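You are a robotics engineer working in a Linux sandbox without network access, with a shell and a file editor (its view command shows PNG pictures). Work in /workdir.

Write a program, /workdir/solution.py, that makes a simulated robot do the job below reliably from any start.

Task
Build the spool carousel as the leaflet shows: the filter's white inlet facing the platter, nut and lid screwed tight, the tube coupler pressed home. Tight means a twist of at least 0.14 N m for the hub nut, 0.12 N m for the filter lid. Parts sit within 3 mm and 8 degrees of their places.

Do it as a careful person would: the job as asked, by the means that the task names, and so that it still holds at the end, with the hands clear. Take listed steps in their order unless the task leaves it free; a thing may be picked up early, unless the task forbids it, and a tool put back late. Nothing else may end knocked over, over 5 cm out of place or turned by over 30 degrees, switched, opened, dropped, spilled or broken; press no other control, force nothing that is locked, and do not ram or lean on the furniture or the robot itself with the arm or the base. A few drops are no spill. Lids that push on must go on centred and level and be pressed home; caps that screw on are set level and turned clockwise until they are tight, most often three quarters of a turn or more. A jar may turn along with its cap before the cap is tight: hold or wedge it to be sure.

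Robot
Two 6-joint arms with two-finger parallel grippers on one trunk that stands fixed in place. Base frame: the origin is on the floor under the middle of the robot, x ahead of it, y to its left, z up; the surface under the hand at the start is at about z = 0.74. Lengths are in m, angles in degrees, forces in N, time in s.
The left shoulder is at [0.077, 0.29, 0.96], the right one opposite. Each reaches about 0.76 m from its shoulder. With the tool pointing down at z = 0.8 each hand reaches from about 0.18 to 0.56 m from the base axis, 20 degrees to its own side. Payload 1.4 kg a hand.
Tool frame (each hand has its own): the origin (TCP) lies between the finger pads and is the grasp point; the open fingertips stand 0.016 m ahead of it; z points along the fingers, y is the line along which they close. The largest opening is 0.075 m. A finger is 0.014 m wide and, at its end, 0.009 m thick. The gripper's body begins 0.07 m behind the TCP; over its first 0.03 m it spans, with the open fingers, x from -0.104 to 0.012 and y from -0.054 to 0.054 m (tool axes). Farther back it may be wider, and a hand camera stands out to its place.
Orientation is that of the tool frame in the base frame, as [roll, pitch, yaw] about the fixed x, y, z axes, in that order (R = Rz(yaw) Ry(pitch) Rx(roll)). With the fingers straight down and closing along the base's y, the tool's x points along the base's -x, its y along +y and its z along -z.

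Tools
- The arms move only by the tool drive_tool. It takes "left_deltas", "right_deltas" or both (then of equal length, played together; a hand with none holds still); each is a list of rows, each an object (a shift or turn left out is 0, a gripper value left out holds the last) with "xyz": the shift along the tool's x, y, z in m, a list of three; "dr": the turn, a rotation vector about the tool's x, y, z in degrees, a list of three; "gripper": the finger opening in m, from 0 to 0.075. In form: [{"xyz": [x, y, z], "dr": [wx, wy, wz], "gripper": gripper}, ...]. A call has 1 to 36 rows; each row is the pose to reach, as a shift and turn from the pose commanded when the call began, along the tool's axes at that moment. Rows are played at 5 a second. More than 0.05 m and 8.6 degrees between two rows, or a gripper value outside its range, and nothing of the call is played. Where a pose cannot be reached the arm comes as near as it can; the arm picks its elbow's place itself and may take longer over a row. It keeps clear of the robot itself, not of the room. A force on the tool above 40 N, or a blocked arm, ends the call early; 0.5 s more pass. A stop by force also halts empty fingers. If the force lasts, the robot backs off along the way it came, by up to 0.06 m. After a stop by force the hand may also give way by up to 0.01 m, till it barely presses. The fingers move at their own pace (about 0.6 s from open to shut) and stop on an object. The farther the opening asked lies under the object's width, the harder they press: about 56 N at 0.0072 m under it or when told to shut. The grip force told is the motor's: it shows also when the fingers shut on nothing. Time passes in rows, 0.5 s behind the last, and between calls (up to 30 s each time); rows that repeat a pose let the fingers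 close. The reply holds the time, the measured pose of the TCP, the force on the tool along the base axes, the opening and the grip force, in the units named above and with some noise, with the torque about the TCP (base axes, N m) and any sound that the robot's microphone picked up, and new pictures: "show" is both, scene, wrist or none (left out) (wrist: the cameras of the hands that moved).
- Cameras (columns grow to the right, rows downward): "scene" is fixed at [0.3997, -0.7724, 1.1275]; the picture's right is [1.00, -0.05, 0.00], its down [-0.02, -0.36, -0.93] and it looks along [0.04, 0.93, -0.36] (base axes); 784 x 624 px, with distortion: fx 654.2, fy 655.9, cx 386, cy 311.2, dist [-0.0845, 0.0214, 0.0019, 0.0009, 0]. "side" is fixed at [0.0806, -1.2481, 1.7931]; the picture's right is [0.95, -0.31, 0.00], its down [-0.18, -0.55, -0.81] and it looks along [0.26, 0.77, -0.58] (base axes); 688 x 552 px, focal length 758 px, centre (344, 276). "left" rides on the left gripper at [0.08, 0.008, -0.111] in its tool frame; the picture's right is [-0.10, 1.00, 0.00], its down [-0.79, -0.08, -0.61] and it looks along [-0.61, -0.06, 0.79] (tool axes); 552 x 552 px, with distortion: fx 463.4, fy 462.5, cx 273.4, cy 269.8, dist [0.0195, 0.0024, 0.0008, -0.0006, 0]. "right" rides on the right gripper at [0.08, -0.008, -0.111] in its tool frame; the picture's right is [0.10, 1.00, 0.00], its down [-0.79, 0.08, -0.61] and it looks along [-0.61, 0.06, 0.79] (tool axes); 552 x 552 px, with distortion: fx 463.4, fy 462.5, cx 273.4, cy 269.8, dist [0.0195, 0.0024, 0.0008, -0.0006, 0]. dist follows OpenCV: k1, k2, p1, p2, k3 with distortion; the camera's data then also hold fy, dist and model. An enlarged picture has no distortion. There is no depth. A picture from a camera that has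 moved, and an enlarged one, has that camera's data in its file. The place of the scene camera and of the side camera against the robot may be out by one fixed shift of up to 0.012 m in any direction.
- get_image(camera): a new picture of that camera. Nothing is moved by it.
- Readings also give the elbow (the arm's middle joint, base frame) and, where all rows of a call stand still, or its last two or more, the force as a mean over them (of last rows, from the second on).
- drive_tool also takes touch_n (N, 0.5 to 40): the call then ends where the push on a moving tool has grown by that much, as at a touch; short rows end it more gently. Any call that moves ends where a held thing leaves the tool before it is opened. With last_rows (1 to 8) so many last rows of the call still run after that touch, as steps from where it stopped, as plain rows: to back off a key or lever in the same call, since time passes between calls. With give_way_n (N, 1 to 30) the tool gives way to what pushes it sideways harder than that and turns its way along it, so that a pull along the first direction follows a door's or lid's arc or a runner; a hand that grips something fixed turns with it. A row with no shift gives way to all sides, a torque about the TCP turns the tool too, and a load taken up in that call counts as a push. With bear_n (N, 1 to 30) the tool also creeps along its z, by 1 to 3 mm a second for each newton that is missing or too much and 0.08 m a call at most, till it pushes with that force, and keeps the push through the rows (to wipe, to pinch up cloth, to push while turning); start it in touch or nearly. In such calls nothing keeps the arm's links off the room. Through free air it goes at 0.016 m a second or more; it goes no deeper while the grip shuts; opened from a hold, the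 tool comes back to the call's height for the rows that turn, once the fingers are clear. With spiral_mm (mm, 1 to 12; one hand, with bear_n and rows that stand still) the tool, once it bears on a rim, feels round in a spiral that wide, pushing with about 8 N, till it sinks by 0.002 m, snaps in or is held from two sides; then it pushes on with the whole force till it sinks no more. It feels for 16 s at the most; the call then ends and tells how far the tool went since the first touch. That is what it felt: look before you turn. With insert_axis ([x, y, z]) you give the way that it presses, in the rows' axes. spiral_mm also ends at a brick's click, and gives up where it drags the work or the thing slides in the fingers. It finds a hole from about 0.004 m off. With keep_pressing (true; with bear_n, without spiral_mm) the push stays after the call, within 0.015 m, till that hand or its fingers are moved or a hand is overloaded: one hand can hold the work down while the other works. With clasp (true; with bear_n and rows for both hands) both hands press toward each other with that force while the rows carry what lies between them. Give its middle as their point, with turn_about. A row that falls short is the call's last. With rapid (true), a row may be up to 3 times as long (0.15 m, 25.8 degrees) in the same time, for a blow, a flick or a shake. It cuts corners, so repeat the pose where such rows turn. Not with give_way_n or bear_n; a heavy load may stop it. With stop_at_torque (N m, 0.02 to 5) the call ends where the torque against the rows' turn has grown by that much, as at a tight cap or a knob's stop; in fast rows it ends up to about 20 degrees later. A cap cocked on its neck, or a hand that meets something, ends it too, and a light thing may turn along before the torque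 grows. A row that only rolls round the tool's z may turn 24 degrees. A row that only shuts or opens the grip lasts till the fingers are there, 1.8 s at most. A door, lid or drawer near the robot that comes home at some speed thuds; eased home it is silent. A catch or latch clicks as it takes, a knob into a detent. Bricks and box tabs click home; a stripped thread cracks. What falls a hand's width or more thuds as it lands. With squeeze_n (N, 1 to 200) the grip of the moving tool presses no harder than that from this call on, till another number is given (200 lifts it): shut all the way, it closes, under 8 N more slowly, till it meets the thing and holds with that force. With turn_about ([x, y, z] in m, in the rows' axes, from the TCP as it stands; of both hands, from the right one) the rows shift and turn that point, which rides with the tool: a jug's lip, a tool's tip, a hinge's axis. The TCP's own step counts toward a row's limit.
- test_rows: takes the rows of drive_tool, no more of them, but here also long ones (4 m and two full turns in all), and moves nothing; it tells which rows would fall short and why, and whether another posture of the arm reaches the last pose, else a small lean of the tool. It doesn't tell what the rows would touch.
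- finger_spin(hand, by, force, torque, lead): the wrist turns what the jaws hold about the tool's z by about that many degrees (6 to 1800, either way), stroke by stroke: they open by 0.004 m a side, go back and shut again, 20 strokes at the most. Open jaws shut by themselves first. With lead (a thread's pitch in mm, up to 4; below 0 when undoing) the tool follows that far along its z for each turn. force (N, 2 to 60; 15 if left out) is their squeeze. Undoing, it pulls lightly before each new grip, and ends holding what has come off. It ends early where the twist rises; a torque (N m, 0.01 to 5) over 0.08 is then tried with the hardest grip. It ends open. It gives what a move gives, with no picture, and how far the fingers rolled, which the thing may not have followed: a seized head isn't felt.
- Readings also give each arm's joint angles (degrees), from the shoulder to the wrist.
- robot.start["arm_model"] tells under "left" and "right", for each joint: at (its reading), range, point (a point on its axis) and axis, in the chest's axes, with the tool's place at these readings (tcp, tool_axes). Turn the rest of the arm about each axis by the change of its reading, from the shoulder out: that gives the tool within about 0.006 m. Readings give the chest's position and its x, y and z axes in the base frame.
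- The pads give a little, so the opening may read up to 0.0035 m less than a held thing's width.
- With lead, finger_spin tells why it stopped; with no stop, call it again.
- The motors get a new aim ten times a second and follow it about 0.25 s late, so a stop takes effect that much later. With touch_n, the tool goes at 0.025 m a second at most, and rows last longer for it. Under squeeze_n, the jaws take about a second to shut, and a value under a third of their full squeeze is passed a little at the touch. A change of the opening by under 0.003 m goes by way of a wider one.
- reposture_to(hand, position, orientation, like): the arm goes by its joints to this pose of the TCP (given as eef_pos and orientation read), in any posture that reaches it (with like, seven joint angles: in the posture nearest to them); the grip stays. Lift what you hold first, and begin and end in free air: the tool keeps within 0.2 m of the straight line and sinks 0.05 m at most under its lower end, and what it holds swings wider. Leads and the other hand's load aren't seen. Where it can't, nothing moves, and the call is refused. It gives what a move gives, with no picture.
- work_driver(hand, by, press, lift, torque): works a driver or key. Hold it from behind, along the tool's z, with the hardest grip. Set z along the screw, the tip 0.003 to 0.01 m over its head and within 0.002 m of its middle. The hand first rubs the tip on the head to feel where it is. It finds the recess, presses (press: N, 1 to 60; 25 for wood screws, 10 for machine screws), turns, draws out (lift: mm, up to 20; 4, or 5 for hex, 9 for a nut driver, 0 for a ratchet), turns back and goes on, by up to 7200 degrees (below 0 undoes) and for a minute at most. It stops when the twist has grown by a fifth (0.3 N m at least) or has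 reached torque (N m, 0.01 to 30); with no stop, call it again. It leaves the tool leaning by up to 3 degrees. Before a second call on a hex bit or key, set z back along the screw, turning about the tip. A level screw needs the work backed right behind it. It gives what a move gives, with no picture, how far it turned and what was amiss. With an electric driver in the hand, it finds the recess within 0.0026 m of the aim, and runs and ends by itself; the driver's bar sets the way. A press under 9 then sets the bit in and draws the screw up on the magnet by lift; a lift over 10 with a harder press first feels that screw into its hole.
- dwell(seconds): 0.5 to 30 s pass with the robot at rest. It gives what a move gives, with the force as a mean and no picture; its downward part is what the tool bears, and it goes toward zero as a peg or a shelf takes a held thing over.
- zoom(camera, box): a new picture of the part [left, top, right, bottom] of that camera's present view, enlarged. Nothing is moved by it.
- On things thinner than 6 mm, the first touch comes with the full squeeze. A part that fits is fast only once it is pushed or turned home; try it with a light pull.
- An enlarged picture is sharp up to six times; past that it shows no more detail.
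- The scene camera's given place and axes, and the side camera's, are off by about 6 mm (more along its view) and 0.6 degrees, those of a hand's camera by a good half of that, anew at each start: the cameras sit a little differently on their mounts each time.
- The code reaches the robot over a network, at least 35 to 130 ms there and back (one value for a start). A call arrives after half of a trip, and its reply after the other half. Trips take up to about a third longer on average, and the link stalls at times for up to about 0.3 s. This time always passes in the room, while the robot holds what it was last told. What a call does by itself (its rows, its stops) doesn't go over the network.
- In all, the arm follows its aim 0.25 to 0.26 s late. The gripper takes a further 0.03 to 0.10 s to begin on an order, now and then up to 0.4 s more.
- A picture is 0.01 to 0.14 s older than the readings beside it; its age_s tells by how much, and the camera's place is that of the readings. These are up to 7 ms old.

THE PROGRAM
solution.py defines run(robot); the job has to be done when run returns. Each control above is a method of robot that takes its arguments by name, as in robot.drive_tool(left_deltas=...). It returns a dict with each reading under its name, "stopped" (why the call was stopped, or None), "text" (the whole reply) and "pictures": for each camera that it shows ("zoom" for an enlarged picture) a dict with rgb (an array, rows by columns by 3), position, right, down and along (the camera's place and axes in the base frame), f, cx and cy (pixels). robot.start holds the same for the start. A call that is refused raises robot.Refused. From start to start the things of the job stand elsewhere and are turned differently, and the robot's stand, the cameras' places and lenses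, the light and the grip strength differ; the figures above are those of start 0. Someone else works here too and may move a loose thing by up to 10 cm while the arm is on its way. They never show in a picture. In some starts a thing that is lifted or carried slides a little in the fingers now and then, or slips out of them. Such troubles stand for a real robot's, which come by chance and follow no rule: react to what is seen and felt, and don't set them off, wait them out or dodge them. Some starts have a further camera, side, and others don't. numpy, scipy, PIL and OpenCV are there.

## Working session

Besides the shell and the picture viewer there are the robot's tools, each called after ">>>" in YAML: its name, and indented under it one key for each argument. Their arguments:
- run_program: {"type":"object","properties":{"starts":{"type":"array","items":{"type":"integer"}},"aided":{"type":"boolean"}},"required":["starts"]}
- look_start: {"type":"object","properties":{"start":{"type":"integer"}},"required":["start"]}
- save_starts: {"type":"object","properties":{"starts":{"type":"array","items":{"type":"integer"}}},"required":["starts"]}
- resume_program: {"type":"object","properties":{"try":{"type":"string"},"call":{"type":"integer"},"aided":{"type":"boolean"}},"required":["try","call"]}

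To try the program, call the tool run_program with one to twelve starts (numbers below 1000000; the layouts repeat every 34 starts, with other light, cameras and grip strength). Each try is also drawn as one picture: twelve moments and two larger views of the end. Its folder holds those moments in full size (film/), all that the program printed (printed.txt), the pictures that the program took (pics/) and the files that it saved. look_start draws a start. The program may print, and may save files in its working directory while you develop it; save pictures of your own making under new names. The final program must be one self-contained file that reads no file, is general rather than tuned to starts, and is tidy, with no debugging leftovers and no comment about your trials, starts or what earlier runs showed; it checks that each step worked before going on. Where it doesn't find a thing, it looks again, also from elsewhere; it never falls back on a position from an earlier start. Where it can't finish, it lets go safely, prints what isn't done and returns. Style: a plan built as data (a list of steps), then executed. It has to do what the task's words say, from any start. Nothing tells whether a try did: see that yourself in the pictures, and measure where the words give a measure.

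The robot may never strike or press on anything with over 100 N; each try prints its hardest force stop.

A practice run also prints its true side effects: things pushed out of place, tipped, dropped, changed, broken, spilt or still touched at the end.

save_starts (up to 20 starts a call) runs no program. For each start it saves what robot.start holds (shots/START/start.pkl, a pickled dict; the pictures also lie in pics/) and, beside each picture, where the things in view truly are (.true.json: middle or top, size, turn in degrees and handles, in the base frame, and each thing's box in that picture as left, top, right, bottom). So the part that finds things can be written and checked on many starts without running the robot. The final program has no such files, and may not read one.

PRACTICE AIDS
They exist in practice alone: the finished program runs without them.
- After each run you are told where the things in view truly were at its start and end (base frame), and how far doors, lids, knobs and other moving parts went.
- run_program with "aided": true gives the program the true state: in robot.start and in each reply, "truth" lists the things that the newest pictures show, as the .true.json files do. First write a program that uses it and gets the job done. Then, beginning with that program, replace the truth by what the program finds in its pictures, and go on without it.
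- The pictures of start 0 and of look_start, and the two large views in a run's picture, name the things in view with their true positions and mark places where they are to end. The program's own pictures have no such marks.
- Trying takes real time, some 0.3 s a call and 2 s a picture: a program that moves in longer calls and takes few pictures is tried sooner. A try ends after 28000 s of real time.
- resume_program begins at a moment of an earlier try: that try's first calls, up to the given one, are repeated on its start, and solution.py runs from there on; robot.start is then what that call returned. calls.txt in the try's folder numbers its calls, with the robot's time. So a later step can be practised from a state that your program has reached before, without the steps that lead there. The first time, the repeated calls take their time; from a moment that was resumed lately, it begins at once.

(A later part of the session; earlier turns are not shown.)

```bash
cd /workdir; cat src/d_vision.py src/e_arm.py src/f_calibration.py
```

```text
# ---------------------------------------------------------------------------------------------
# Pictures
# ---------------------------------------------------------------------------------------------

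GREY = 170
HUES = {'red': (350, 372), 'orange': (12, 33), 'yellow': (33, 62), 'green': (85, 145),
        'teal': (150, 190), 'blue': (198, 238), 'pink': (315, 350)}


class View:
    """A picture, its lens, the camera's pose, and the (shape, pose) pairs that hide things in it."""

    def __init__(self, picture, place=None, blockers=(), white=(1, 1, 1)):
        self.rgb, self.blockers = np.asarray(picture['rgb']), list(blockers)
        self.focus = np.array([picture['f'], picture.get('fy', picture['f'])], float)
        self.centre = np.array([picture['cx'], picture['cy']], float)
        self.matrix = np.r_[np.c_[np.diag(self.focus), self.centre], [UP]]
        self.lens = np.array(picture.get('dist', np.zeros(5)), float)
        u, _, v = np.linalg.svd(np.array([picture['right'], picture['down'], picture['along']]).T)
        self.told = pose(u @ v, picture['position'])
        self.place = self.told if place is None else place
        self.image = 22 * np.sqrt(cv2.GaussianBlur((self.rgb / np.array(white)).astype(np.float32), (0, 0), 0.6))
        self.size = np.array(self.rgb.shape[1::-1])
        self.cache = {}

    @property
    def balanced(self):
        return np.square(self.image / 22)

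    @property
    def eye(self):
        return self.place[:3, 3]

    def project(self, points):
        local = (points - self.eye) @ self.place[:3, :3]
        x, y = (local[..., k] / np.maximum(local[..., 2], 1e-3) for k in (0, 1))
        k1, k2, p1, p2, k3 = self.lens
        r2 = np.minimum(x * x + y * y, 2.0)
        gain = 1 + r2 * (k1 + r2 * (k2 + r2 * k3))
        bent = [x * gain + 2 * p1 * x * y + p2 * (r2 + 2 * x * x), y * gain + p1 * (r2 + 2 * y * y) + 2 * p2 * x * y]
        return np.stack(bent, -1) * self.focus + self.centre

    def ray(self, pixel):
        x, y = cv2.undistortPoints(np.array([[pixel]], float), self.matrix, self.lens)[0, 0]
        return self.place[:3, :3] @ [x, y, 1]

    def on_level(self, pixel, height):
        ray = self.ray(pixel)
        return self.eye + ray * (height - self.eye[2]) / min(ray[2], -1e-3)

    def pixel_size(self, point):
        return max((point - self.eye) @ self.place[:3, 2], 0.01) / self.focus[0]

    def shows(self, points, others=(), border=3):
        """Which points lie in the picture and are not hidden."""
        pixels = self.project(points)
        seen = ((pixels > border) & (pixels < self.size - 1 - border)).all(1)
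        for shape, T in self.blockers + list(others):
            if seen.any():
                seen[seen] = ~shape.blocks((points[seen] - T[:3, 3]) @ T[:3, :3], (self.eye - T[:3, 3]) @ T[:3, :3])
        return seen

    def mask(self, colour):
        """The pixels of a colour; 'dark' and 'pale' are the greys below and above the table's."""
        if not self.cache:
            hue, saturation, value = cv2.split(cv2.cvtColor(self.balanced, cv2.COLOR_RGB2HSV))
            grey = (saturation < 0.36) | (value < 30)
            level = np.percentile(value[grey], 75) if grey.any() else 255
            coloured = (saturation > 0.3) & (value > 30)
            self.cache = {name: ((hue - low) % 360 < high - low) & coloured for name, (low, high) in HUES.items()}
            self.cache.update(dark=(grey & (value < 0.62 * level)), pale=grey & (value > 0.4 * level), steel=grey,
                              table=grey & (value > 0.62 * level), vivid=(saturation > 0.5) & (value > 70))
        return self.cache[colour]

    def share(self, colour, points, others=()):
        """The share of those points that the picture shows which have some colour."""
        u, v = self.project(points[self.shows(points, others)]).round().astype(int).T
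        return self.mask(colour)[v, u].sum() / (len(u) + 1)

    def sample(self, image, pixels):
        pixels = pixels.astype(np.float32)
        return cv2.remap(image, pixels[..., 0], pixels[..., 1], cv2.INTER_LINEAR, borderMode=cv2.BORDER_REPLICATE)

    def steps(self, pixels, normals, reach):
        """Offsets and strengths of the three sharpest steps along each normal."""
        along = np.arange(-reach - 1, reach + 1.01, 0.5)
        line = pixels[:, None] + normals[:, None] * along[:, None]
        aside = normals[:, None, ::-1] * [1.5, -1.5]
        profile = sum(self.sample(self.image, line + k * aside) for k in (-1, 0, 1)) / 3
        slope = np.linalg.norm(profile[:, 2:] - profile[:, :-2], axis=2) / 3 ** 0.5
        before, here, after = slope[:, :-2], slope[:, 1:-1], slope[:, 2:]
        peaks = np.where((here > before) & (here >= after), here, 0)
        offsets = along[2:-2] + 0.25 * (before - after) / np.minimum(before - 2 * here + after, -1e-6)
        best = np.argsort(-peaks, 1)[:, :3]
        return np.take_along_axis(offsets, best, 1), np.take_along_axis(peaks, best, 1)


def outline(view, shape, T, others=()):
    """The visible edges of a shape, in its own frame."""
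    points, tangents, weights = shape.edges(apply(inv(T), view.eye))
    seen = view.shows(apply(T, points), others)
    return points[seen], tangents[seen], weights[seen]


def edge_pixels(view, T, points, tangents):
    pixels = view.project(apply(T, points))
    return pixels, unit(view.project(apply(T, points + 1e-4 * tangents)) - pixels)[:, ::-1] * [1, -1]


def colour_share(view, shape, T, others=()):
    """The share of a shape's visible surface that has the right colour in the picture."""
    dots, colours = shape.skin(apply(inv(T), view.eye))
    dots = apply(T, dots)
    seen = view.shows(dots, others)
    (u, v), colours = view.project(dots[seen]).round().astype(int).T, colours[seen]
    return sum(view.mask(c)[v, u][colours == c].sum() for c in set(colours)) / (len(u) + 1)


def slide(view, shape, T, reach, others=()):
    """Slides a shape level by up to `reach` to where its edges fit best. Gives the pose and a score."""
    points, tangents, weights = outline(view, shape, T, others)
    if len(points) < 12:
        return T, 0.0
    middle = apply(T, shape.middle)
    size = view.pixel_size(middle)
    shrink = int(max(1, round(min(max(reach / 14, 0.5 * MM), shape.radius / 8) / size)))
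    span = int(np.clip(reach / size / shrink, 2, 40))
    if ('slopes', shrink) not in view.cache:
        view.mask('dark')
        small = cv2.resize(view.image, None, fx=1 / shrink, fy=1 / shrink, interpolation=cv2.INTER_AREA)
        dx, dy = (cv2.Sobel(cv2.GaussianBlur(small, (0, 0), 0.8), -1, *d) / 8 for d in ((1, 0), (0, 1)))
        turned = np.stack([(dx * dx - dy * dy).mean(2), (2 * dx * dy).mean(2)])
        view.cache['slopes', shrink] = np.pad(turned / (np.hypot(*turned) + 25), ((0, 0), (40, 42), (40, 42)))
    slopes = view.cache['slopes', shrink]
    every = 1 + len(points) // 200
    pixels, normals = edge_pixels(view, T, points[::every], tangents[::every])
    cells = ((pixels + 0.5) / shrink).astype(int) + 40 - span
    windows = np.lib.stride_tricks.sliding_window_view(slopes, (2 * span + 1,) * 2, (1, 2))[:, cells[:, 1], cells[:, 0]]
    doubled = np.stack([normals[:, 0] ** 2 - normals[:, 1] ** 2, 2 * normals.prod(1)]) * weights[::every]
    scores = np.einsum('cn,cnij->ij', doubled, windows) / (weights[::every].sum() + 6)
    shift = (np.array(np.unravel_index(scores.argmax(), scores.shape))[::-1] - span) * shrink
    ray = view.ray(view.project(middle) + shift)
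    level = ray[2] < -0.3 * np.linalg.norm(ray)
    depth = (middle[2] - view.eye[2]) / ray[2] if level else size * view.focus[0]
    return shifted(T, view.eye + ray * depth - middle), scores.max()


@dataclass
class Fit:
    """A pose found in pictures, with the information behind it and the share of its edges that were found."""
    pose: np.ndarray
    info: np.ndarray
    share: float
    seen: float


def fit_edges(views, shape, T, spread, start=2 * MM, others=(), prior=None):
    """Fits a shape's edges to pictures. `spread` is how far the pose may lie from `prior` (T if left out)."""
    prior = T if prior is None else prior
    stiffness = np.diag(1.0 / np.square(spread)) if np.ndim(spread) == 1 else np.linalg.inv(spread)
    for turn, scale in enumerate((1, 0.7, 0.5, 0.35, 0.2, 0.1, 0.05, 0, 0)):
        if turn % 3 == 0:
            outlines = [outline(view, shape, T, others) for view in views]
        info, pull, found, seen = np.zeros((6, 6)), np.zeros(6), 0.0, 0.0
        for view, (points, tangents, weights) in zip(views, outlines):
            if len(points) < 6:
                continue
            size = view.pixel_size(apply(T, shape.middle))
            width = max(start * scale / size, 0.9, 0.2 * MM / size)
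            pixels, normals = edge_pixels(view, T, points, tangents)
            offsets, strengths = view.steps(pixels, normals, np.ceil(2 * width))
            merit = np.where(strengths > 2, np.minimum(strengths, 15), 0) * np.exp(-0.5 * (offsets / width) ** 2)
            best = np.arange(len(points)), merit.argmax(1)
            miss, trust = offsets[best], np.clip((strengths[best] - 2) / 5, 0, 1)
            world = apply(T, points)
            local = apply(inv(view.place), world)
            across = np.c_[normals, -(normals * local[:, :2]).sum(1) / local[:, 2]] * view.focus[0] / local[:, 2:]
            across = across @ view.place[:3, :3].T
            J = np.c_[across, np.cross(world - T[:3, 3], across)]
            weight = weights * trust / (1 + (miss / (0.45 * width)) ** 2) ** 2 * min(1, 50 / weights.sum())
            weight = weight / (0.35 * width) ** 2
            info += J.T @ (J * weight[:, None])
            pull += J.T @ (weight * miss)
            found += (weights * trust * (abs(miss) < 0.8 * width)).sum()
            seen += weights.sum()
        T = nudged(T, np.linalg.solve(info + stiffness, pull + stiffness @ difference(prior, T)))
    return Fit(T, info, found / (seen + 1e-9), seen)


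# ---------------------------------------------------------------------------------------------
# The hand and the arm
# ---------------------------------------------------------------------------------------------

WIDE_OPEN = 0.075
SHELF = Shape([block('dark', (-100, 161), (-445, 445), (810, 863))])


class Hand:
    """The gripper at some opening: the outline of its fingers, and what it hides from its camera."""

    OUTLINES = ([(6.04, 2.62, 16), (6.12, 7.34, -11.05), (6.33, 20.92, -44)],
                [(5.5, 0, 16), (-4.86, 0, 16), (-17.55, 0.05, 2.18), (-47.5, 2.08, -31)])
    PIECES = ([(x, y, z) for xs, ys, z in (((-5.5, 6.5), (-0.5, 3.6), 17), ((-31, 6.7), (-0.5, 8.2), -11))
               for x in xs for y in ys],
              [(x, y, z) for xs, ys, z in (((-31, 6.7), (-0.5, 8.2), -10), ((-100, 7), (2, 31), -62))
               for x in xs for y in ys])
    BODY = block('dark', (-110, 13), (-80, 80), (-120, -56))
    middle = np.zeros(3)

    def __init__(self, opening):
        self.half = opening / 2 / MM
        fingers = [Convex('dark', finger) for piece in self.PIECES for finger in self.pair(piece)]
        self.blocks = Shape([self.BODY] + fingers).blocks

    def pair(self, points):
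        return [(np.array(points) + [0, self.half, 0]) * [1, side, 1] for side in (-1, 1)]

    def edges(self, eye):
        lines = [(a * MM, b * MM) for o in self.OUTLINES for line in self.pair(o) for a, b in zip(line, line[1:])]
        points = np.vstack([a + np.outer(np.linspace(0.15, 0.85, 12), b - a) for a, b in lines])
        return points, np.repeat([unit(b - a) for a, b in lines], 12, 0), np.ones(len(points))


class Arm:
    """One arm. The poses it takes and gives are true ones; its calibration relates them to the motors'."""

    STIFFNESS = np.array([80.0, 80.0, 80.0, 10.0, 10.0, 10.0])
    FRICTION = np.array([0.22, 0.7, 0.65, 0.42, 0.38, 0.33]) * DEG
    # Rows: joint offsets, flex per N m of weight, play, the shoulder's step and the hand's step.
    UNITS = np.array([[DEG] * 6] * 3 + [[MM] * 3 + [DEG] * 3] * 2)
    USUAL = UNITS * [[0] * 6, [0, 0.04, 0.06, 0.45, 0.35, 0], [0.13, 0, 0, 0.02, 0.05, 0.05], [0] * 6, [0] * 6]
    SPREAD = UNITS * [[2.5] * 6, [0.001, 0.04, 0.06, 0.15, 0.15, 0.001], [0.05, 0.02, 0.03, 0.02, 0.03, 0.03],
                      [5, 5, 5, 1, 1, 0.001], [1, 1, 1.5, 0.15, 0.15, 0.1]]

    def __init__(self, robot, name, side):
        self.robot, self.name, self.chain = robot, name, Chain(side)
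        self.mount, self.white = np.eye(4), np.ones(3)
        self.lags = np.array([-self.FRICTION, self.FRICTION])
        self.slack = np.zeros(6)
        self.q = None
        self.take(robot.start)
        self.adjust(self.USUAL)
        self.aim = self.chain.forward(self.q)
        self.lens = View(robot.start['pictures'][name])
        self.told_camera = inv(self.aim) @ self.lens.told

    # Readings and calibration

    def take(self, reply):
        self.reply = reply
        turn = Rotation.from_euler('xyz', self.reading('orientation'), degrees=True).as_matrix()
        q = self.chain.inverse(pose(turn, self.reading('eef_pos')))
        if np.isnan(q).any():
            q = self.reading('joint angles')[[0, 1, 3, 4, 5, 6]] * DEG
        if self.q is not None:
            self.slack = np.clip(self.slack + (q - self.q) / (0.15 * DEG), -1, 1)
        self.q = q
        self.width = float(self.reading('grip_width'))

    def reading(self, name):
        return np.array(self.reply[f'{self.name}_{name}'], float)

    def adjust(self, errors):
        self.errors = errors
        self.offsets, self.flex, self.play = errors[:3]
        self.true = Chain(self.chain.side, *errors[3:])
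        self.goal = self.pose

    def deviation(self, q, slack):
        return self.offsets + self.flex * self.chain.gravity(q) - self.play * slack

    @property
    def pose(self):
        return self.true.forward(self.q + self.deviation(self.q, self.slack))

    @property
    def camera(self):
        """The camera's pose in the tool's frame."""
        return self.mount @ self.told_camera

    def motors(self, T):
        """The motor angles that put the tool at a true pose, with the play in the middle."""
        q = self.true.inverse(T)
        if np.isnan(q).any():
            raise Trouble(f'the {self.name} arm cannot reach that far')
        return q - self.deviation(q - self.offsets, 0)

    def room(self, T):
        q = self.true.inverse(T)
        return np.minimum(Chain.room(q), Chain.room(q - self.offsets))

    # Pictures

    def view(self, picture, q, slack, opening):
        tool = self.true.forward(q + self.deviation(q, slack))
        view = View(picture, blockers=[(Hand(opening), tool), (SHELF, np.eye(4))], white=self.white)
        view.place = tool @ self.mount @ inv(self.chain.forward(q)) @ view.told
        view.tool, view.source = tool, (picture, q, slack, opening)
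        return view

    def look(self):
        """A fresh picture from the hand's camera."""
        reply = self.reply
        if self.name not in reply.get('pictures', {}):
            reply = self.robot.get_image(camera=self.name)
        self.reply = dict(self.reply, pictures={})
        return self.view(reply['pictures'][self.name], self.q, self.slack, self.width)

    def zoom(self, point, radius):
        """An enlarged picture of what lies within `radius` of a point."""
        self.lens.place = self.pose @ self.camera
        size = self.lens.size
        half = int(np.clip(radius / self.lens.pixel_size(point), size.min() / 8, size.min() / 2 - 1))
        u, v = np.clip(self.lens.project(point), half, size - half).astype(int).tolist()
        reply = self.robot.zoom(camera=self.name, box=[u - half, v - half, u + half, v + half])
        return self.view(reply['pictures']['zoom'], self.q, self.slack, self.width)

    # Motion

    def drive(self, qs, grip=None, show=False, **options):
        """Commands motor angles, one set a row; steps that are too long for a row are divided."""
        aims, last = [], self.aim
        for q in qs:
            step = difference(self.chain.forward(q), last)
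            count = int(max(np.linalg.norm(step[:3]) / 0.048, np.linalg.norm(step[3:]) / (8.3 * DEG))) + 1
            aims += [nudged(last, step * (k + 1) / count) for k in range(count)]
            last = aims[-1]
        for first in range(0, len(aims), 36):
            batch = aims[first:first + 36]
            deltas = [inv(self.aim) @ aim for aim in batch]
            rows = [{'xyz': d[:3, 3].tolist(), 'dr': (rotvec(d) / DEG).tolist()} for d in deltas]
            if grip is not None:
                rows[0]['gripper'] = float(np.clip(grip, 0, WIDE_OPEN))
            if show and first + 36 >= len(aims):
                options['show'] = 'wrist'
            self.take(self.robot.drive_tool(**{self.name + '_deltas': rows}, **options))
            self.aim = batch[-1]
            why = self.reply['stopped'] or next((v for k, v in self.reply.items() if 'out of reach' in k), None)
            if why:
                self.anchor()
                raise Trouble(f'the {self.name} arm was stopped: {why}')

    @property
    def command(self):
        return self.chain.inverse(self.aim)

    def anchor(self):
        """Sets the commanded pose outright, to where the arm is."""
        T = self.chain.forward(self.q)
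        angles = Rotation.from_matrix(T[:3, :3]).as_euler('xyz', degrees=True)
        with suppress(self.robot.Refused):
            self.take(self.robot.reposture_to(hand=self.name, position=T[:3, 3].tolist(), orientation=angles.tolist()))
        self.aim, self.goal, self.lags = T, self.pose, np.array([-self.FRICTION, self.FRICTION])

    def lead(self, way):
        """What must be added to each motor's command to overcome friction and play, going `way` (-1 to 1)."""
        return self.lags.mean(0) + way * (self.lags[1] - self.lags[0]) / 2

    def pushing(self, q, wrench):
        """What must be added to the motors' commands for the tool to exert a wrench."""
        return self.chain.jacobian(q, self.chain.forward(q)[:3, 3]).T @ wrench / self.STIFFNESS

    def follow(self, path, hold=0, grip=None, show=False, free=True, wrench=None, **options):
        """Moves through true poses, one a row. In free air it learns how far each joint trails."""
        start = self.q - self.play * self.slack
        qs = np.array([self.motors(T) for T in path])
        way, edge, rows = np.zeros(6), start, []
        for q in qs:
            moved = abs(q - edge) > 0.04 * DEG
            way = np.where(moved, np.sign(q - edge), way)
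            edge = np.where(moved, q, edge)
            rest = np.where(way == 0, self.q, q + self.play * way)
            rows.append(rest + self.lead(way) + (0 if wrench is None else self.pushing(q, wrench)))
        self.goal = path[-1]
        self.drive(rows + rows[-1:] * hold, grip, show, **options)
        if free and hold:
            trail = np.clip(rows[-1] - self.q, -3 * DEG, 3 * DEG)
            for side, lags in zip((-1, 1), self.lags):
                lags += 0.7 * (trail - lags) * (way == side)
            self.lags[1] = np.maximum(self.lags[1], self.lags[0] + 0.6 * self.FRICTION)

    def glide(self, T, step=0.03, **options):
        """Moves straight to a pose, at most `step` a row, easing in and out."""
        self.follow(straight(self.goal, T, step), **options)

    def error(self, T, point=(0, 0, 0)):
        """How far a point that rides with the tool is from where it would be with the tool at T."""
        return apply(self.pose, point) - apply(T, point)

    def settle(self, T, tolerance, point=(0, 0, 0), tries=5, **options):
        """Closes in on a nearby pose; height counts half."""
        for _ in range(tries):
            if np.linalg.norm(self.error(T, point) * [1, 1, 0.5]) < tolerance:
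                break
            self.follow([T], hold=1, **options)
        self.goal = T

    def grip(self, opening, rows=3, **options):
        self.drive([self.command] * rows, opening, **options)


def eased(length):
    """Fractions of a way that is `length` rows long at full speed."""
    count = int(np.ceil(length * 1.3 + 0.5 * (length > 0.6))) or 1
    t = np.arange(1, count + 1) / count
    return 0.4 * t + 0.6 * t * t * (3 - 2 * t)


def straight(start, end, step):
    change = difference(end, start)
    length = max(np.linalg.norm(change[:3]) / step, np.linalg.norm(change[3:]) / (8 * DEG))
    return [nudged(start, change * t) for t in eased(length)]


# ---------------------------------------------------------------------------------------------
# Calibration
# ---------------------------------------------------------------------------------------------

def balance_white(arm, views):
    """Takes the bulk of the pictures, which show mostly the table, for the grey of level GREY."""
    pixels = np.vstack([v.rgb[:v.size[1] // 2:8, ::8].reshape(-1, 3) for v in views]).astype(float)
    pixels = pixels[(pixels.min(1) > 0.6 * np.median(pixels)) & (pixels.max(1) < 250)]
    level = pixels.mean(1, keepdims=True)
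    arm.white = np.median(pixels / level, 0) * np.median(level) / GREY


def find_mount(arm, views):
    """Finds how the camera sits on the hand from the outline of the fingers in its pictures."""
    hand = Hand(np.mean([v.source[3] for v in views]))
    frames = [View(v.source[0], arm.told_camera) for v in views]
    hand.radius, best = 0.02, None
    for frame in frames:
        for depth in (-0.008, -0.004, 0, 0.004, 0.008):
            guess = slide(frame, hand, pose(p=arm.told_camera[:3, 2] * depth), 0.012)[0]
            fit = fit_edges([frame], hand, guess, [0.01] * 3 + [0.4 * DEG] * 3, start=2.5 * MM)
            if best is None or fit.share > best.share:
                best = fit
        if best.share > 0.85:
            break
    fit = fit_edges(frames, hand, best.pose, [0.01] * 3 + [0.3 * DEG] * 3, 1.5 * MM, prior=np.eye(4))
    if fit.share < 0.5:
        raise Trouble(f'the {arm.name} camera does not show the fingers clearly')
    arm.mount = inv(fit.pose)


def lever(arm):
    """Turns a step about one point into the step of a point that lies at `arm` from it."""
    return np.block([[np.eye(3), np.cross(np.eye(3), arm).T], [np.zeros((3, 3)), np.eye(3)]])


def calibrate(arm, sightings, base, spread):
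    """Fits an arm's errors to (view, fit) sightings of the base, which lies within `spread` of `base`.

    Gives the base's pose and by how many standard deviations each sighting misses it.
    """
    noise = np.diag([(0.3 * MM) ** 2] * 3 + [(0.08 * DEG) ** 2] * 3)
    facts = [(*view.source[1:3], inv(view.tool) @ fit.pose, np.linalg.inv(np.linalg.inv(fit.info + np.eye(6)) + noise))
             for view, fit in sightings]
    scales, x = np.r_[arm.SPREAD.ravel(), spread], np.zeros(36)
    for tolerance in (1e3, 1e3, 30, 10, 5, 3, 3, 3):
        info, pull, misses = np.eye(36), -x, []
        arm.adjust(arm.USUAL + (x * scales)[:30].reshape(5, 6))
        found = nudged(base, (x * scales)[30:])
        for q, slack, seen, weight in facts:
            angles = q + arm.deviation(q, slack)
            tool = arm.true.forward(angles)
            miss, point = difference(found, tool @ seen), (tool @ seen)[:3, 3]
            joints = arm.true.jacobian(angles, point)
            J = np.hstack([joints, joints * arm.chain.gravity(q), -joints * slack, lever(point - arm.chain.shoulder),
                           lever(point - tool[:3, 3]) @ np.kron(np.eye(2), tool[:3, :3]), -np.eye(6)]) * scales
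            misses.append(np.sqrt(miss @ weight @ miss / 6))
            weighted = J.T @ weight / (1 + (misses[-1] / tolerance) ** 2) ** 2
            info, pull = info + weighted @ J, pull + weighted @ miss
        x = x + np.linalg.solve(info, pull)
    return found, np.array(misses)
```

```bash
cd /workdir; cat src/g_finding.py src/h_room.py
```

```text
# ---------------------------------------------------------------------------------------------
# Finding things
# ---------------------------------------------------------------------------------------------

BENCH = ((0.12, 0.80), (-0.58, 0.58))
FARTHEST = 0.55
ON_THE_LEVEL = [0.01, 0.01, 1.2 * MM, 0.6 * DEG, 0.6 * DEG, 20 * DEG]


@dataclass(eq=False)
class Thing:
    kind: str
    pose: np.ndarray

    @property
    def shape(self):
        return SHAPES[self.kind]

    @property
    def middle(self):
        return apply(self.pose, self.shape.middle)


def models(things, without=None):
    return [(t.shape, t.pose) for t in things if t is not without]


def on_bench(point):
    return all(low < value < high for value, (low, high) in zip(point, BENCH))


def level_grid(step, height=TABLE, bounds=BENCH):
    x, y = np.meshgrid(*(np.arange(*b, step) for b in bounds), indexing='ij')
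    return np.stack([x, y, np.full_like(x, height)], -1)


def blobs(view, colour, height, areas):
    """Where patches of a colour lie, taken to be at `height`, with an area in the given range."""
    mask = cv2.morphologyEx(view.mask(colour).astype(np.uint8), cv2.MORPH_CLOSE, np.ones((5, 5), np.uint8))
    _, _, stats, centres = cv2.connectedComponentsWithStats(mask)
    found = []
    for area, centre in zip(stats[1:, cv2.CC_STAT_AREA], centres[1:]):
        if area >= 8:
            point = view.on_level(centre, height)
            if areas[0] < area * view.pixel_size(point) ** 2 < areas[1] and on_bench(point):
                found.append(point)
    return found


def spots(view, spot, height):
    """Where a disc is brighter (or darker) than every part of a ring round it, and by how much."""
    cell, (x0, x1), (y0, y1) = min(spot.disc / 2, 2.5), *BENCH
    ground = np.array([[0, cell * MM, x0], [cell * MM, 0, y0], [0, 0, height]]) - np.outer(view.eye, UP)
    onto = view.matrix @ view.place[:3, :3].T @ ground
    size = int((y1 - y0) / MM / cell), int((x1 - x0) / MM / cell)
    inner, outer = (cv2.warpPerspective(pick(spot.sign * view.image, 2), onto, size, flags=cv2.INTER_LINEAR | cv2.WARP_INVERSE_MAP,
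                                        borderValue=border) for pick, border in ((np.min, -999), (np.max, 0)))
    reach = round(spot.ring / cell)
    ring = cv2.circle(np.zeros((2 * reach + 1,) * 2, np.uint8), (reach, reach), reach, 1)
    contrast = cv2.blur(inner, (int(1.5 * spot.disc / cell) | 1,) * 2) - cv2.dilate(cv2.blur(outer, (3, 3)), ring)
    rows, columns = np.nonzero((contrast > spot.least) & (contrast == cv2.dilate(contrast, np.ones_like(ring))))
    pixels = np.c_[columns, rows, np.ones(len(rows))] @ onto.T
    return [(view.on_level(pixel[:2] / pixel[2], height), strength)
            for pixel, strength in zip(pixels, contrast[rows, columns]) if 0 < pixel[2] < FARTHEST]


def floor_under(point, things):
    """The height of the table, or of the plate that lies on it, under a point."""
    for thing in things:
        if thing.kind in ('base', 'tray'):
            plate = thing.shape.solids[0].points
            local = apply(inv(thing.pose), point)
            if ((local > plate.min(0)) & (local < plate.max(0)))[:2].all():
                return thing.pose[2, 3] + plate[:, 2].max()
    return TABLE


def hints(view, kind, rest, things):
    """For each hint in a picture of a part that lies in the manner of `rest`: the poses that it may have."""
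    shape, cue = SHAPES[kind], KINDS[kind].cue
    if kind == 'tray':
        held = [(TRAY_SEATS[t.kind][:3, 3], t.pose[:3, 3]) for t in things if t.kind in TRAY_SEATS]
        pairs = [(seat, point, bearing(other - point) - bearing(other_seat - seat))
                 for (seat, point), (other_seat, other) in combinations(held, 2)
                 if abs(np.linalg.norm((other - point)[:2]) - np.linalg.norm(other_seat - seat)) < 0.02]
        return [[pose(p=[*point[:2], TABLE]) @ spin(angle + turn * DEG) @ pose(p=[*-seat[:2], 0]) for turn in range(-8, 9, 4)]
                for seat, point, angle in pairs[:1]]
    if isinstance(cue, Spot):
        mark = apply(rest, UP * cue.height * MM)
        points = [point for point, _ in spots(view, cue, TABLE + mark[2])]
    else:
        coloured = shape.colours == cue
        mark, area = apply(rest, shape.dots[coloured].mean(0)), shape.area * coloured.mean()
        points = blobs(view, cue, TABLE + mark[2], (0.05 * area, 0.75 * area))
    period = shape.period if rest[2, 2] > 0.9 else np.pi if len(shape.solids) == 1 else 2 * np.pi
    turns = np.arange(-16, 17, 4) * DEG if kind == 'leaflet' else np.arange(1e-6, period + 2e-6, min(period / 2, 0.006 / shape.size) or 1)
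    found = []
    for point in points:
        floor = TABLE if kind in TRAY_SEATS and rest is KINDS[kind].rests[0] else floor_under(point, things)
        point = view.on_level(view.project(point), floor + mark[2])
        if view.shows(point[None] + UP * 0.002, models(things)).all():
            found.append([pose(p=[*point[:2], floor]) @ spin(turn) @ pose(p=[*-mark[:2], 0]) @ rest for turn in turns])
    return found


def in_the_way(view, shape, T, things):
    """The models of those things that may hide some of a shape, or of what is just round it."""
    sight = apply(T, shape.middle) - view.eye
    return models(t for t in things for aside in [t.middle - view.eye]
                  if aside @ aside - (aside @ unit(sight)) ** 2 < (t.shape.size + shape.size + 0.015) ** 2)


def spill(view, shape, T, colour, others):
    """The share of the ground just round a shape that has the shape's colour."""
    middle = apply(T, shape.middle)
    reach = np.linalg.norm((apply(T, shape.corners) - middle)[:, :2], axis=1).max()
    ring = middle + polar(reach + 5 * MM, np.arange(24) * 15 * DEG, 0.0)
    return view.share(colour, ring, others + [(shape, T)])


def best_guess(view, kind, guesses, things, reach=0.012):
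    """The (score, pose) of the best of some guesses at a part's pose. A true find scores about 0.6."""
    shape, cue = SHAPES[kind], KINDS[kind].cue
    others = in_the_way(view, shape, guesses[0], things)
    if cue in HUES and kind != 'leaflet' and spill(view, shape, guesses[0], cue, others) > 0.3:
        return 0.0, guesses[0]
    shares = np.array([colour_share(view, shape, T, others) for T in guesses[::4]]).repeat(4)
    tried = [slide(view, shape, T, reach, others) for T, share in zip(guesses, shares) if share > max(0.3, 0.6 * shares.max())]
    T, edges = max(tried, key=lambda pair: pair[1] * (0.5 + colour_share(view, shape, pair[0], others)), default=(guesses[0], 0.0))
    if edges > 0.3:
        T = fit_edges([view], shape, T, ON_THE_LEVEL, 3 * MM, others).pose
        edges = slide(view, shape, T, 0, others)[1]
    return edges * colour_share(view, shape, T, others), T


def glints(view, things):
    """The (score, pose) of each likely ball in a picture. From afar its outline is too faint to go by."""
    glint, found, circle = KINDS['ball'].cue, [], polar(1.0, np.arange(16) * 22.5 * DEG, 0.0)
    for point, contrast in spots(view, glint, TABLE + glint.height * MM):
        floor = floor_under(point, things)
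        point = view.on_level(view.project(point), floor + glint.height * MM)
        T = pose(p=[*point[:2], floor])
        others = in_the_way(view, SHAPES['ball'], T, things)
        if view.shows(np.r_[[point], point + 0.002 * circle], others).all() and view.share('steel', point + 0.006 * circle, others) > 0.75:
            found.append((min(contrast / 55, 1) * min(0.3 + view.share('table', point + 0.022 * circle, others), 1), T))
    return found


def sightings(view, kind, rest, things):
    if kind == 'ball':
        return glints(view, things)
    return [best_guess(view, kind, guesses, things) for guesses in hints(view, kind, rest, things)]


def taken(point, things):
    """Whether a loose part is already known to lie at a point."""
    return any(np.linalg.norm((t.middle - point)[:2]) < t.shape.radius + 0.004 for t in things if KINDS.get(t.kind, Kind('')).width)


def search(views, kind, things):
    """The (score, pose) of each place at which the pictures agree on a part of some kind, the best first."""
    shape, found = SHAPES[kind], []
    for rest in KINDS[kind].rests:
        marks = [(score, T, view) for view in views for score, T in sightings(view, kind, rest, things) if score > 0.15]
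        marks = [mark for mark in marks if not taken(apply(mark[1], shape.middle), things)]
        marks.sort(key=lambda mark: -mark[0] / mark[2].pixel_size(mark[1][:3, 3]) ** 0.5)
        while marks:
            _, T, best = marks[0]
            near = [np.linalg.norm(apply(mark[1], shape.middle) - apply(T, shape.middle)) < 0.014 for mark in marks]
            scores = {view: score for score, _, view in reversed([m for m, n in zip(marks, near) if n])}
            marks = [m for m, n in zip(marks, near) if not n]
            dots, limit = apply(T, shape.dots[::10]), min(1.6 * best.pixel_size(T[:3, 3]), FARTHEST / best.focus[0])
            for view in views:
                if view.pixel_size(T[:3, 3]) < limit and view.shows(dots, in_the_way(view, shape, T, things)).mean() > 0.9:
                    scores.setdefault(view, 0.0)
            found.append((np.mean(sorted(scores.values())[-3:]) * (1 - 0.1 / len(scores)), T))
        if kind != 'felt' and any(score > 0.55 for score, _ in found):
            break
    return sorted(found, key=lambda pair: -pair[0])


def find_base(view, others=lambda T: ()):
    """Searches a picture for the base by its orange socket, allowing for an uncalibrated camera."""
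    shape, best = SHAPES['base'], None
    loose = [0.03] * 3 + [4 * DEG] * 3
    for point in blobs(view, 'orange', TABLE + 0.016, (120e-6, 1400e-6)):
        guesses = [pose(rot(UP * a), [*point[:2], TABLE]) @ at(-120) for a in np.arange(0, 360, 7.5) * DEG]
        shares = [colour_share(view, shape, T, others(T)) for T in guesses]
        for i in np.argsort(shares)[::-1][:3]:
            if shares[i] > 0.55:
                T = slide(view, shape, guesses[i], 0.012, others(guesses[i]))[0]
                for start in (10 * MM, 3 * MM):
                    fit = fit_edges([view], shape, T, loose, start, others(T))
                    T = fit.pose
                if fit.share > 0.55 and fit.seen > 120 and (best is None or fit.share > best.share):
                    best = fit
    return best


def find_wall(views):
    """How far to the left the table's grey gives way to the wall's warmer tint."""
    grid = level_grid(0.004, bounds=((0.32, 0.72), (0.34, 0.70)))[::3]
    rise, count = np.zeros(grid.shape[1] - 8), np.zeros(grid.shape[1] - 8)
    for view in views:
        red, _, blue = np.moveaxis(view.sample(view.image, view.project(grid)), -1, 0)
        tint = np.where(view.shows(grid.reshape(-1, 3)).reshape(red.shape), (red - blue) / (red + blue + 1), np.nan)
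        steps = np.clip(tint[:, 8:] - tint[:, :-8], -0.02, 0.02)
        rise, count = rise + np.nansum(steps, 0), count + np.isfinite(steps).sum(0)
    return grid[0, np.convolve(rise / (count + 5), np.ones(7), 'same').argmax() + 4, 1]


def find_clutter(views, things):
    """Boxes round the coloured things that are not of the kit."""
    cells = level_grid(0.005, TABLE + 0.01)
    votes = np.zeros(cells.shape[:2])
    for view in views:
        pixels = view.project(cells)
        inside = ((pixels > 0) & (pixels < view.size - 1)).all(-1)
        u, v = pixels[inside].round().astype(int).T
        votes[inside] += view.mask('vivid')[v, u] - 1.0 * view.mask('table')[v, u]
    known = Room([box for t in things for box in footprints(t.shape, t.pose)], wall=1.0).distance(cells - UP * 0.009)
    count, labels = cv2.connectedComponents(((votes > 0) & (known > 0.015)).astype(np.uint8))
    patches = [cells[labels == k][:, :2].astype(np.float32) for k in range(1, count)]
    return [(*centre, angle * DEG, size[0] / 2, size[1] / 2, 0.005, TABLE + 0.03)
            for centre, size, angle in (cv2.minAreaRect(patch) for patch in patches if len(patch) >= 4)]


# ---------------------------------------------------------------------------------------------
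# Keeping clear of things
# ---------------------------------------------------------------------------------------------

def hull(opening):
    """Spheres (x, y, z, radius) that cover the hand and its camera, in the tool's frame."""
    half = opening / 2 / MM
    finger = [(x, y, z, 1) for x in (-6, 0, 6) for y in (1, 8) for z in (15, 7)]
    finger += [(x, 4.5, z, 5) for z, far in ((4, -14), (-4, -21), (-12, -28)) for x in np.arange(2, far, -7.0)]
    finger += [(x, y, z, 8) for z, far, ys in ((-24, -38, (7,)), (-36, -52, (8, 12)), (-48, -74, (8, 17)), (-58, -96, (8, 23)))
               for x in np.arange(0, far, -12.0) for y in ys]
    spheres = [(x, side * (half + y), z, r) for x, y, z, r in finger for side in (-1, 1)]
    spheres += [(x, y, -76, 15) for x in np.linspace(-92, 0, 5) for y in np.linspace(-42, 42, 5)]
    spheres += [(-48, 0, z, 42) for z in (-115, -160, -205, -245)] + [(x, 0, -130, 14) for x in (10, 30, 50)]
    return np.array(spheres + [(88, 0, -125, 28)]) * MM


def footprints(shape, T):
    """Upright, rounded boxes (x, y, angle, half length, half width, rounding, top) around a shape's solids."""
    boxes = []
    for solid in shape.solids:
        frame = T @ solid.frame
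        corners = apply(frame, solid.corners())
        if isinstance(solid, Turned) and abs(frame[2, 2]) > 0.97:
            boxes.append((*corners[:, :2].mean(0), 0, 0, 0, solid.radius, corners[:, 2].max()))
        else:
            centre, size, angle = cv2.minAreaRect(corners[:, :2].astype(np.float32))
            boxes.append((*centre, angle * DEG, size[0] / 2, size[1] / 2, 0, corners[:, 2].max()))
    return boxes


class Room:
    """What stands on and around the table: boxes that reach down to it, the leaning leaflet and the wall."""

    def __init__(self, boxes=(), leaflet=None, wall=0.42):
        self.boxes, self.leaflet, self.wall = np.array(list(boxes) + footprints(SHELF, np.eye(4))), leaflet, wall

    def distance(self, points):
        """How far points are from the nearest obstacle; distances over 0.1 may come out too large."""
        x, y, z = np.moveaxis(points, -1, 0)
        gaps = self.wall - y
        if self.leaflet is not None:
            sheet = SHAPES['leaflet'].solids[0]
            up, along, ahead = np.moveaxis(apply(inv(self.leaflet @ sheet.frame), points), -1, 0)
            low, high = sheet.points.min(0), sheet.points.max(0)
            gaps = np.minimum(gaps, np.maximum.reduce([ahead, up - high[0], along - high[1], low[1] - along]))
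        low, high = np.array([x.min(), y.min(), z.min()]) - 0.1, np.array([x.max(), y.max()]) + 0.1
        for cx, cy, angle, length, width, rounding, top in self.boxes.astype(points.dtype):
            reach = np.hypot(length, width) + rounding
            if top > low[2] and low[0] - reach < cx < high[0] + reach and low[1] - reach < cy < high[1] + reach:
                c, s = np.cos(angle), np.sin(angle)
                u, v = abs(c * (x - cx) + s * (y - cy)) - length, abs(c * (y - cy) - s * (x - cx)) - width
                aside = np.hypot(np.maximum(u, 0), np.maximum(v, 0)) + np.minimum(np.maximum(u, v), 0) - rounding
                above = z - top
                gap = np.hypot(np.maximum(aside, 0), np.maximum(above, 0)) + np.minimum(np.maximum(aside, above), 0)
                gaps = np.minimum(gaps, gap)
        return gaps

    def gaps(self, poses, spheres):
        """The distance from any obstacle of spheres that ride with each of some poses. Small ones may graze the table."""
        poses = np.asarray(poses, np.float32).reshape(-1, 4, 4)
        points = spheres[:, :3].astype(np.float32) @ poses[:, :3, :3].transpose(0, 2, 1) + poses[:, None, :3, 3]
        table = points[..., 2] - TABLE + np.where(spheres[:, 3] > 6 * MM, 0, 6 * MM)
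        return np.minimum(self.distance(points), table) - spheres[:, 3]

    def clearance(self, poses, spheres):
        return self.gaps(poses, spheres).min(1)


def bearing_of(arm, point):
    """The direction in which a point lies from an arm's shoulder."""
    return bearing(point - arm.chain.shoulder)


def above(arm, T, height):
    """A pose raised by `height` and, where the arm is too short for that, drawn in towards it."""
    inward = -polar(1.0, bearing_of(arm, T[:3, 3]), 0.0)
    poses = np.array([shifted(T, UP * height + inward * d) for d in np.arange(0, 0.1, 0.001)])
    room = arm.room(poses)
    good = room > min(2 * DEG, arm.room(T))
    return poses[good.argmax() if good.any() else room.argmax()]


def sweep(arm, start, end, step):
    """Poses along the straight line between two postures in joint space."""
    a, b = arm.true.inverse(start), arm.true.inverse(end)
    poses = [arm.true.forward(a + (b - a) * t) for t in np.linspace(0, 1, 7)]
    moves = np.array([difference(p, q) for p, q in zip(poses[1:], poses)])
    rows = 6 * max(np.linalg.norm(moves[:, :3], axis=1).max() / step, np.linalg.norm(moves[:, 3:], axis=1).max() / (8.8 * DEG))
    return [arm.true.forward(a + (b - a) * t) for t in eased(rows)]


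def route(arm, end, room, spheres, step=0.045):
    """A way to a pose: up as far as needed, across, and down."""
    start, best = arm.goal, None
    wanted = min(0.022, room.clearance([start, end], spheres).min() + 0.015)
    for level in min(start[2, 3], end[2, 3]) + np.arange(0, 0.26, 0.02):
        up, down = (max(level - T[2, 3], 0) for T in (start, end))
        ends = np.array([above(arm, start, up), above(arm, end, down)])
        if arm.room(ends).min() < 0:
            continue
        across = sweep(arm, *ends, 0.015)
        gap = room.clearance(across, spheres).min()
        if best is None or gap > best[0] + MM:
            best = gap, up, down, ends
        if gap >= wanted:
            break
    if best is None or best[0] < 2 * MM:
        raise Trouble(f'no clear way for the {arm.name} arm')
    _, up, down, ends = best
    rise = [above(arm, start, up * t) for t in eased(up / 0.035)] if up else []
    sink = [above(arm, end, down * (1 - t)) for t in eased(down / 0.03)] if down else []
    return rise + sweep(arm, *ends, step) + sink


def viewpoints(arm, point, room, distances):
    """Tool poses from which the camera sees a point well clear of the fingers."""
    poses = [tool_pose((0, 0, 0), bearing_of(arm, point) + turn * DEG, pitch * DEG)
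             for turn, pitch in product(range(-90, 91, 15), range(-25, 45, 5))]
    sight = unit(np.array([0, -0.19, 1]))
    poses = np.array([shifted(T, point - apply(T @ arm.camera, sight * d)) for T in poses for d in distances])
    poses = poses[arm.room(poses) > 4 * DEG]
    if len(poses):
        hidden = SHELF.solids[0].blocks((poses @ arm.camera)[:, :3, 3], point - [0.02, 0, 0])
        poses = poses[(room.clearance(poses, hull(WIDE_OPEN)) > 0.02) & ~hidden]
    return poses
```

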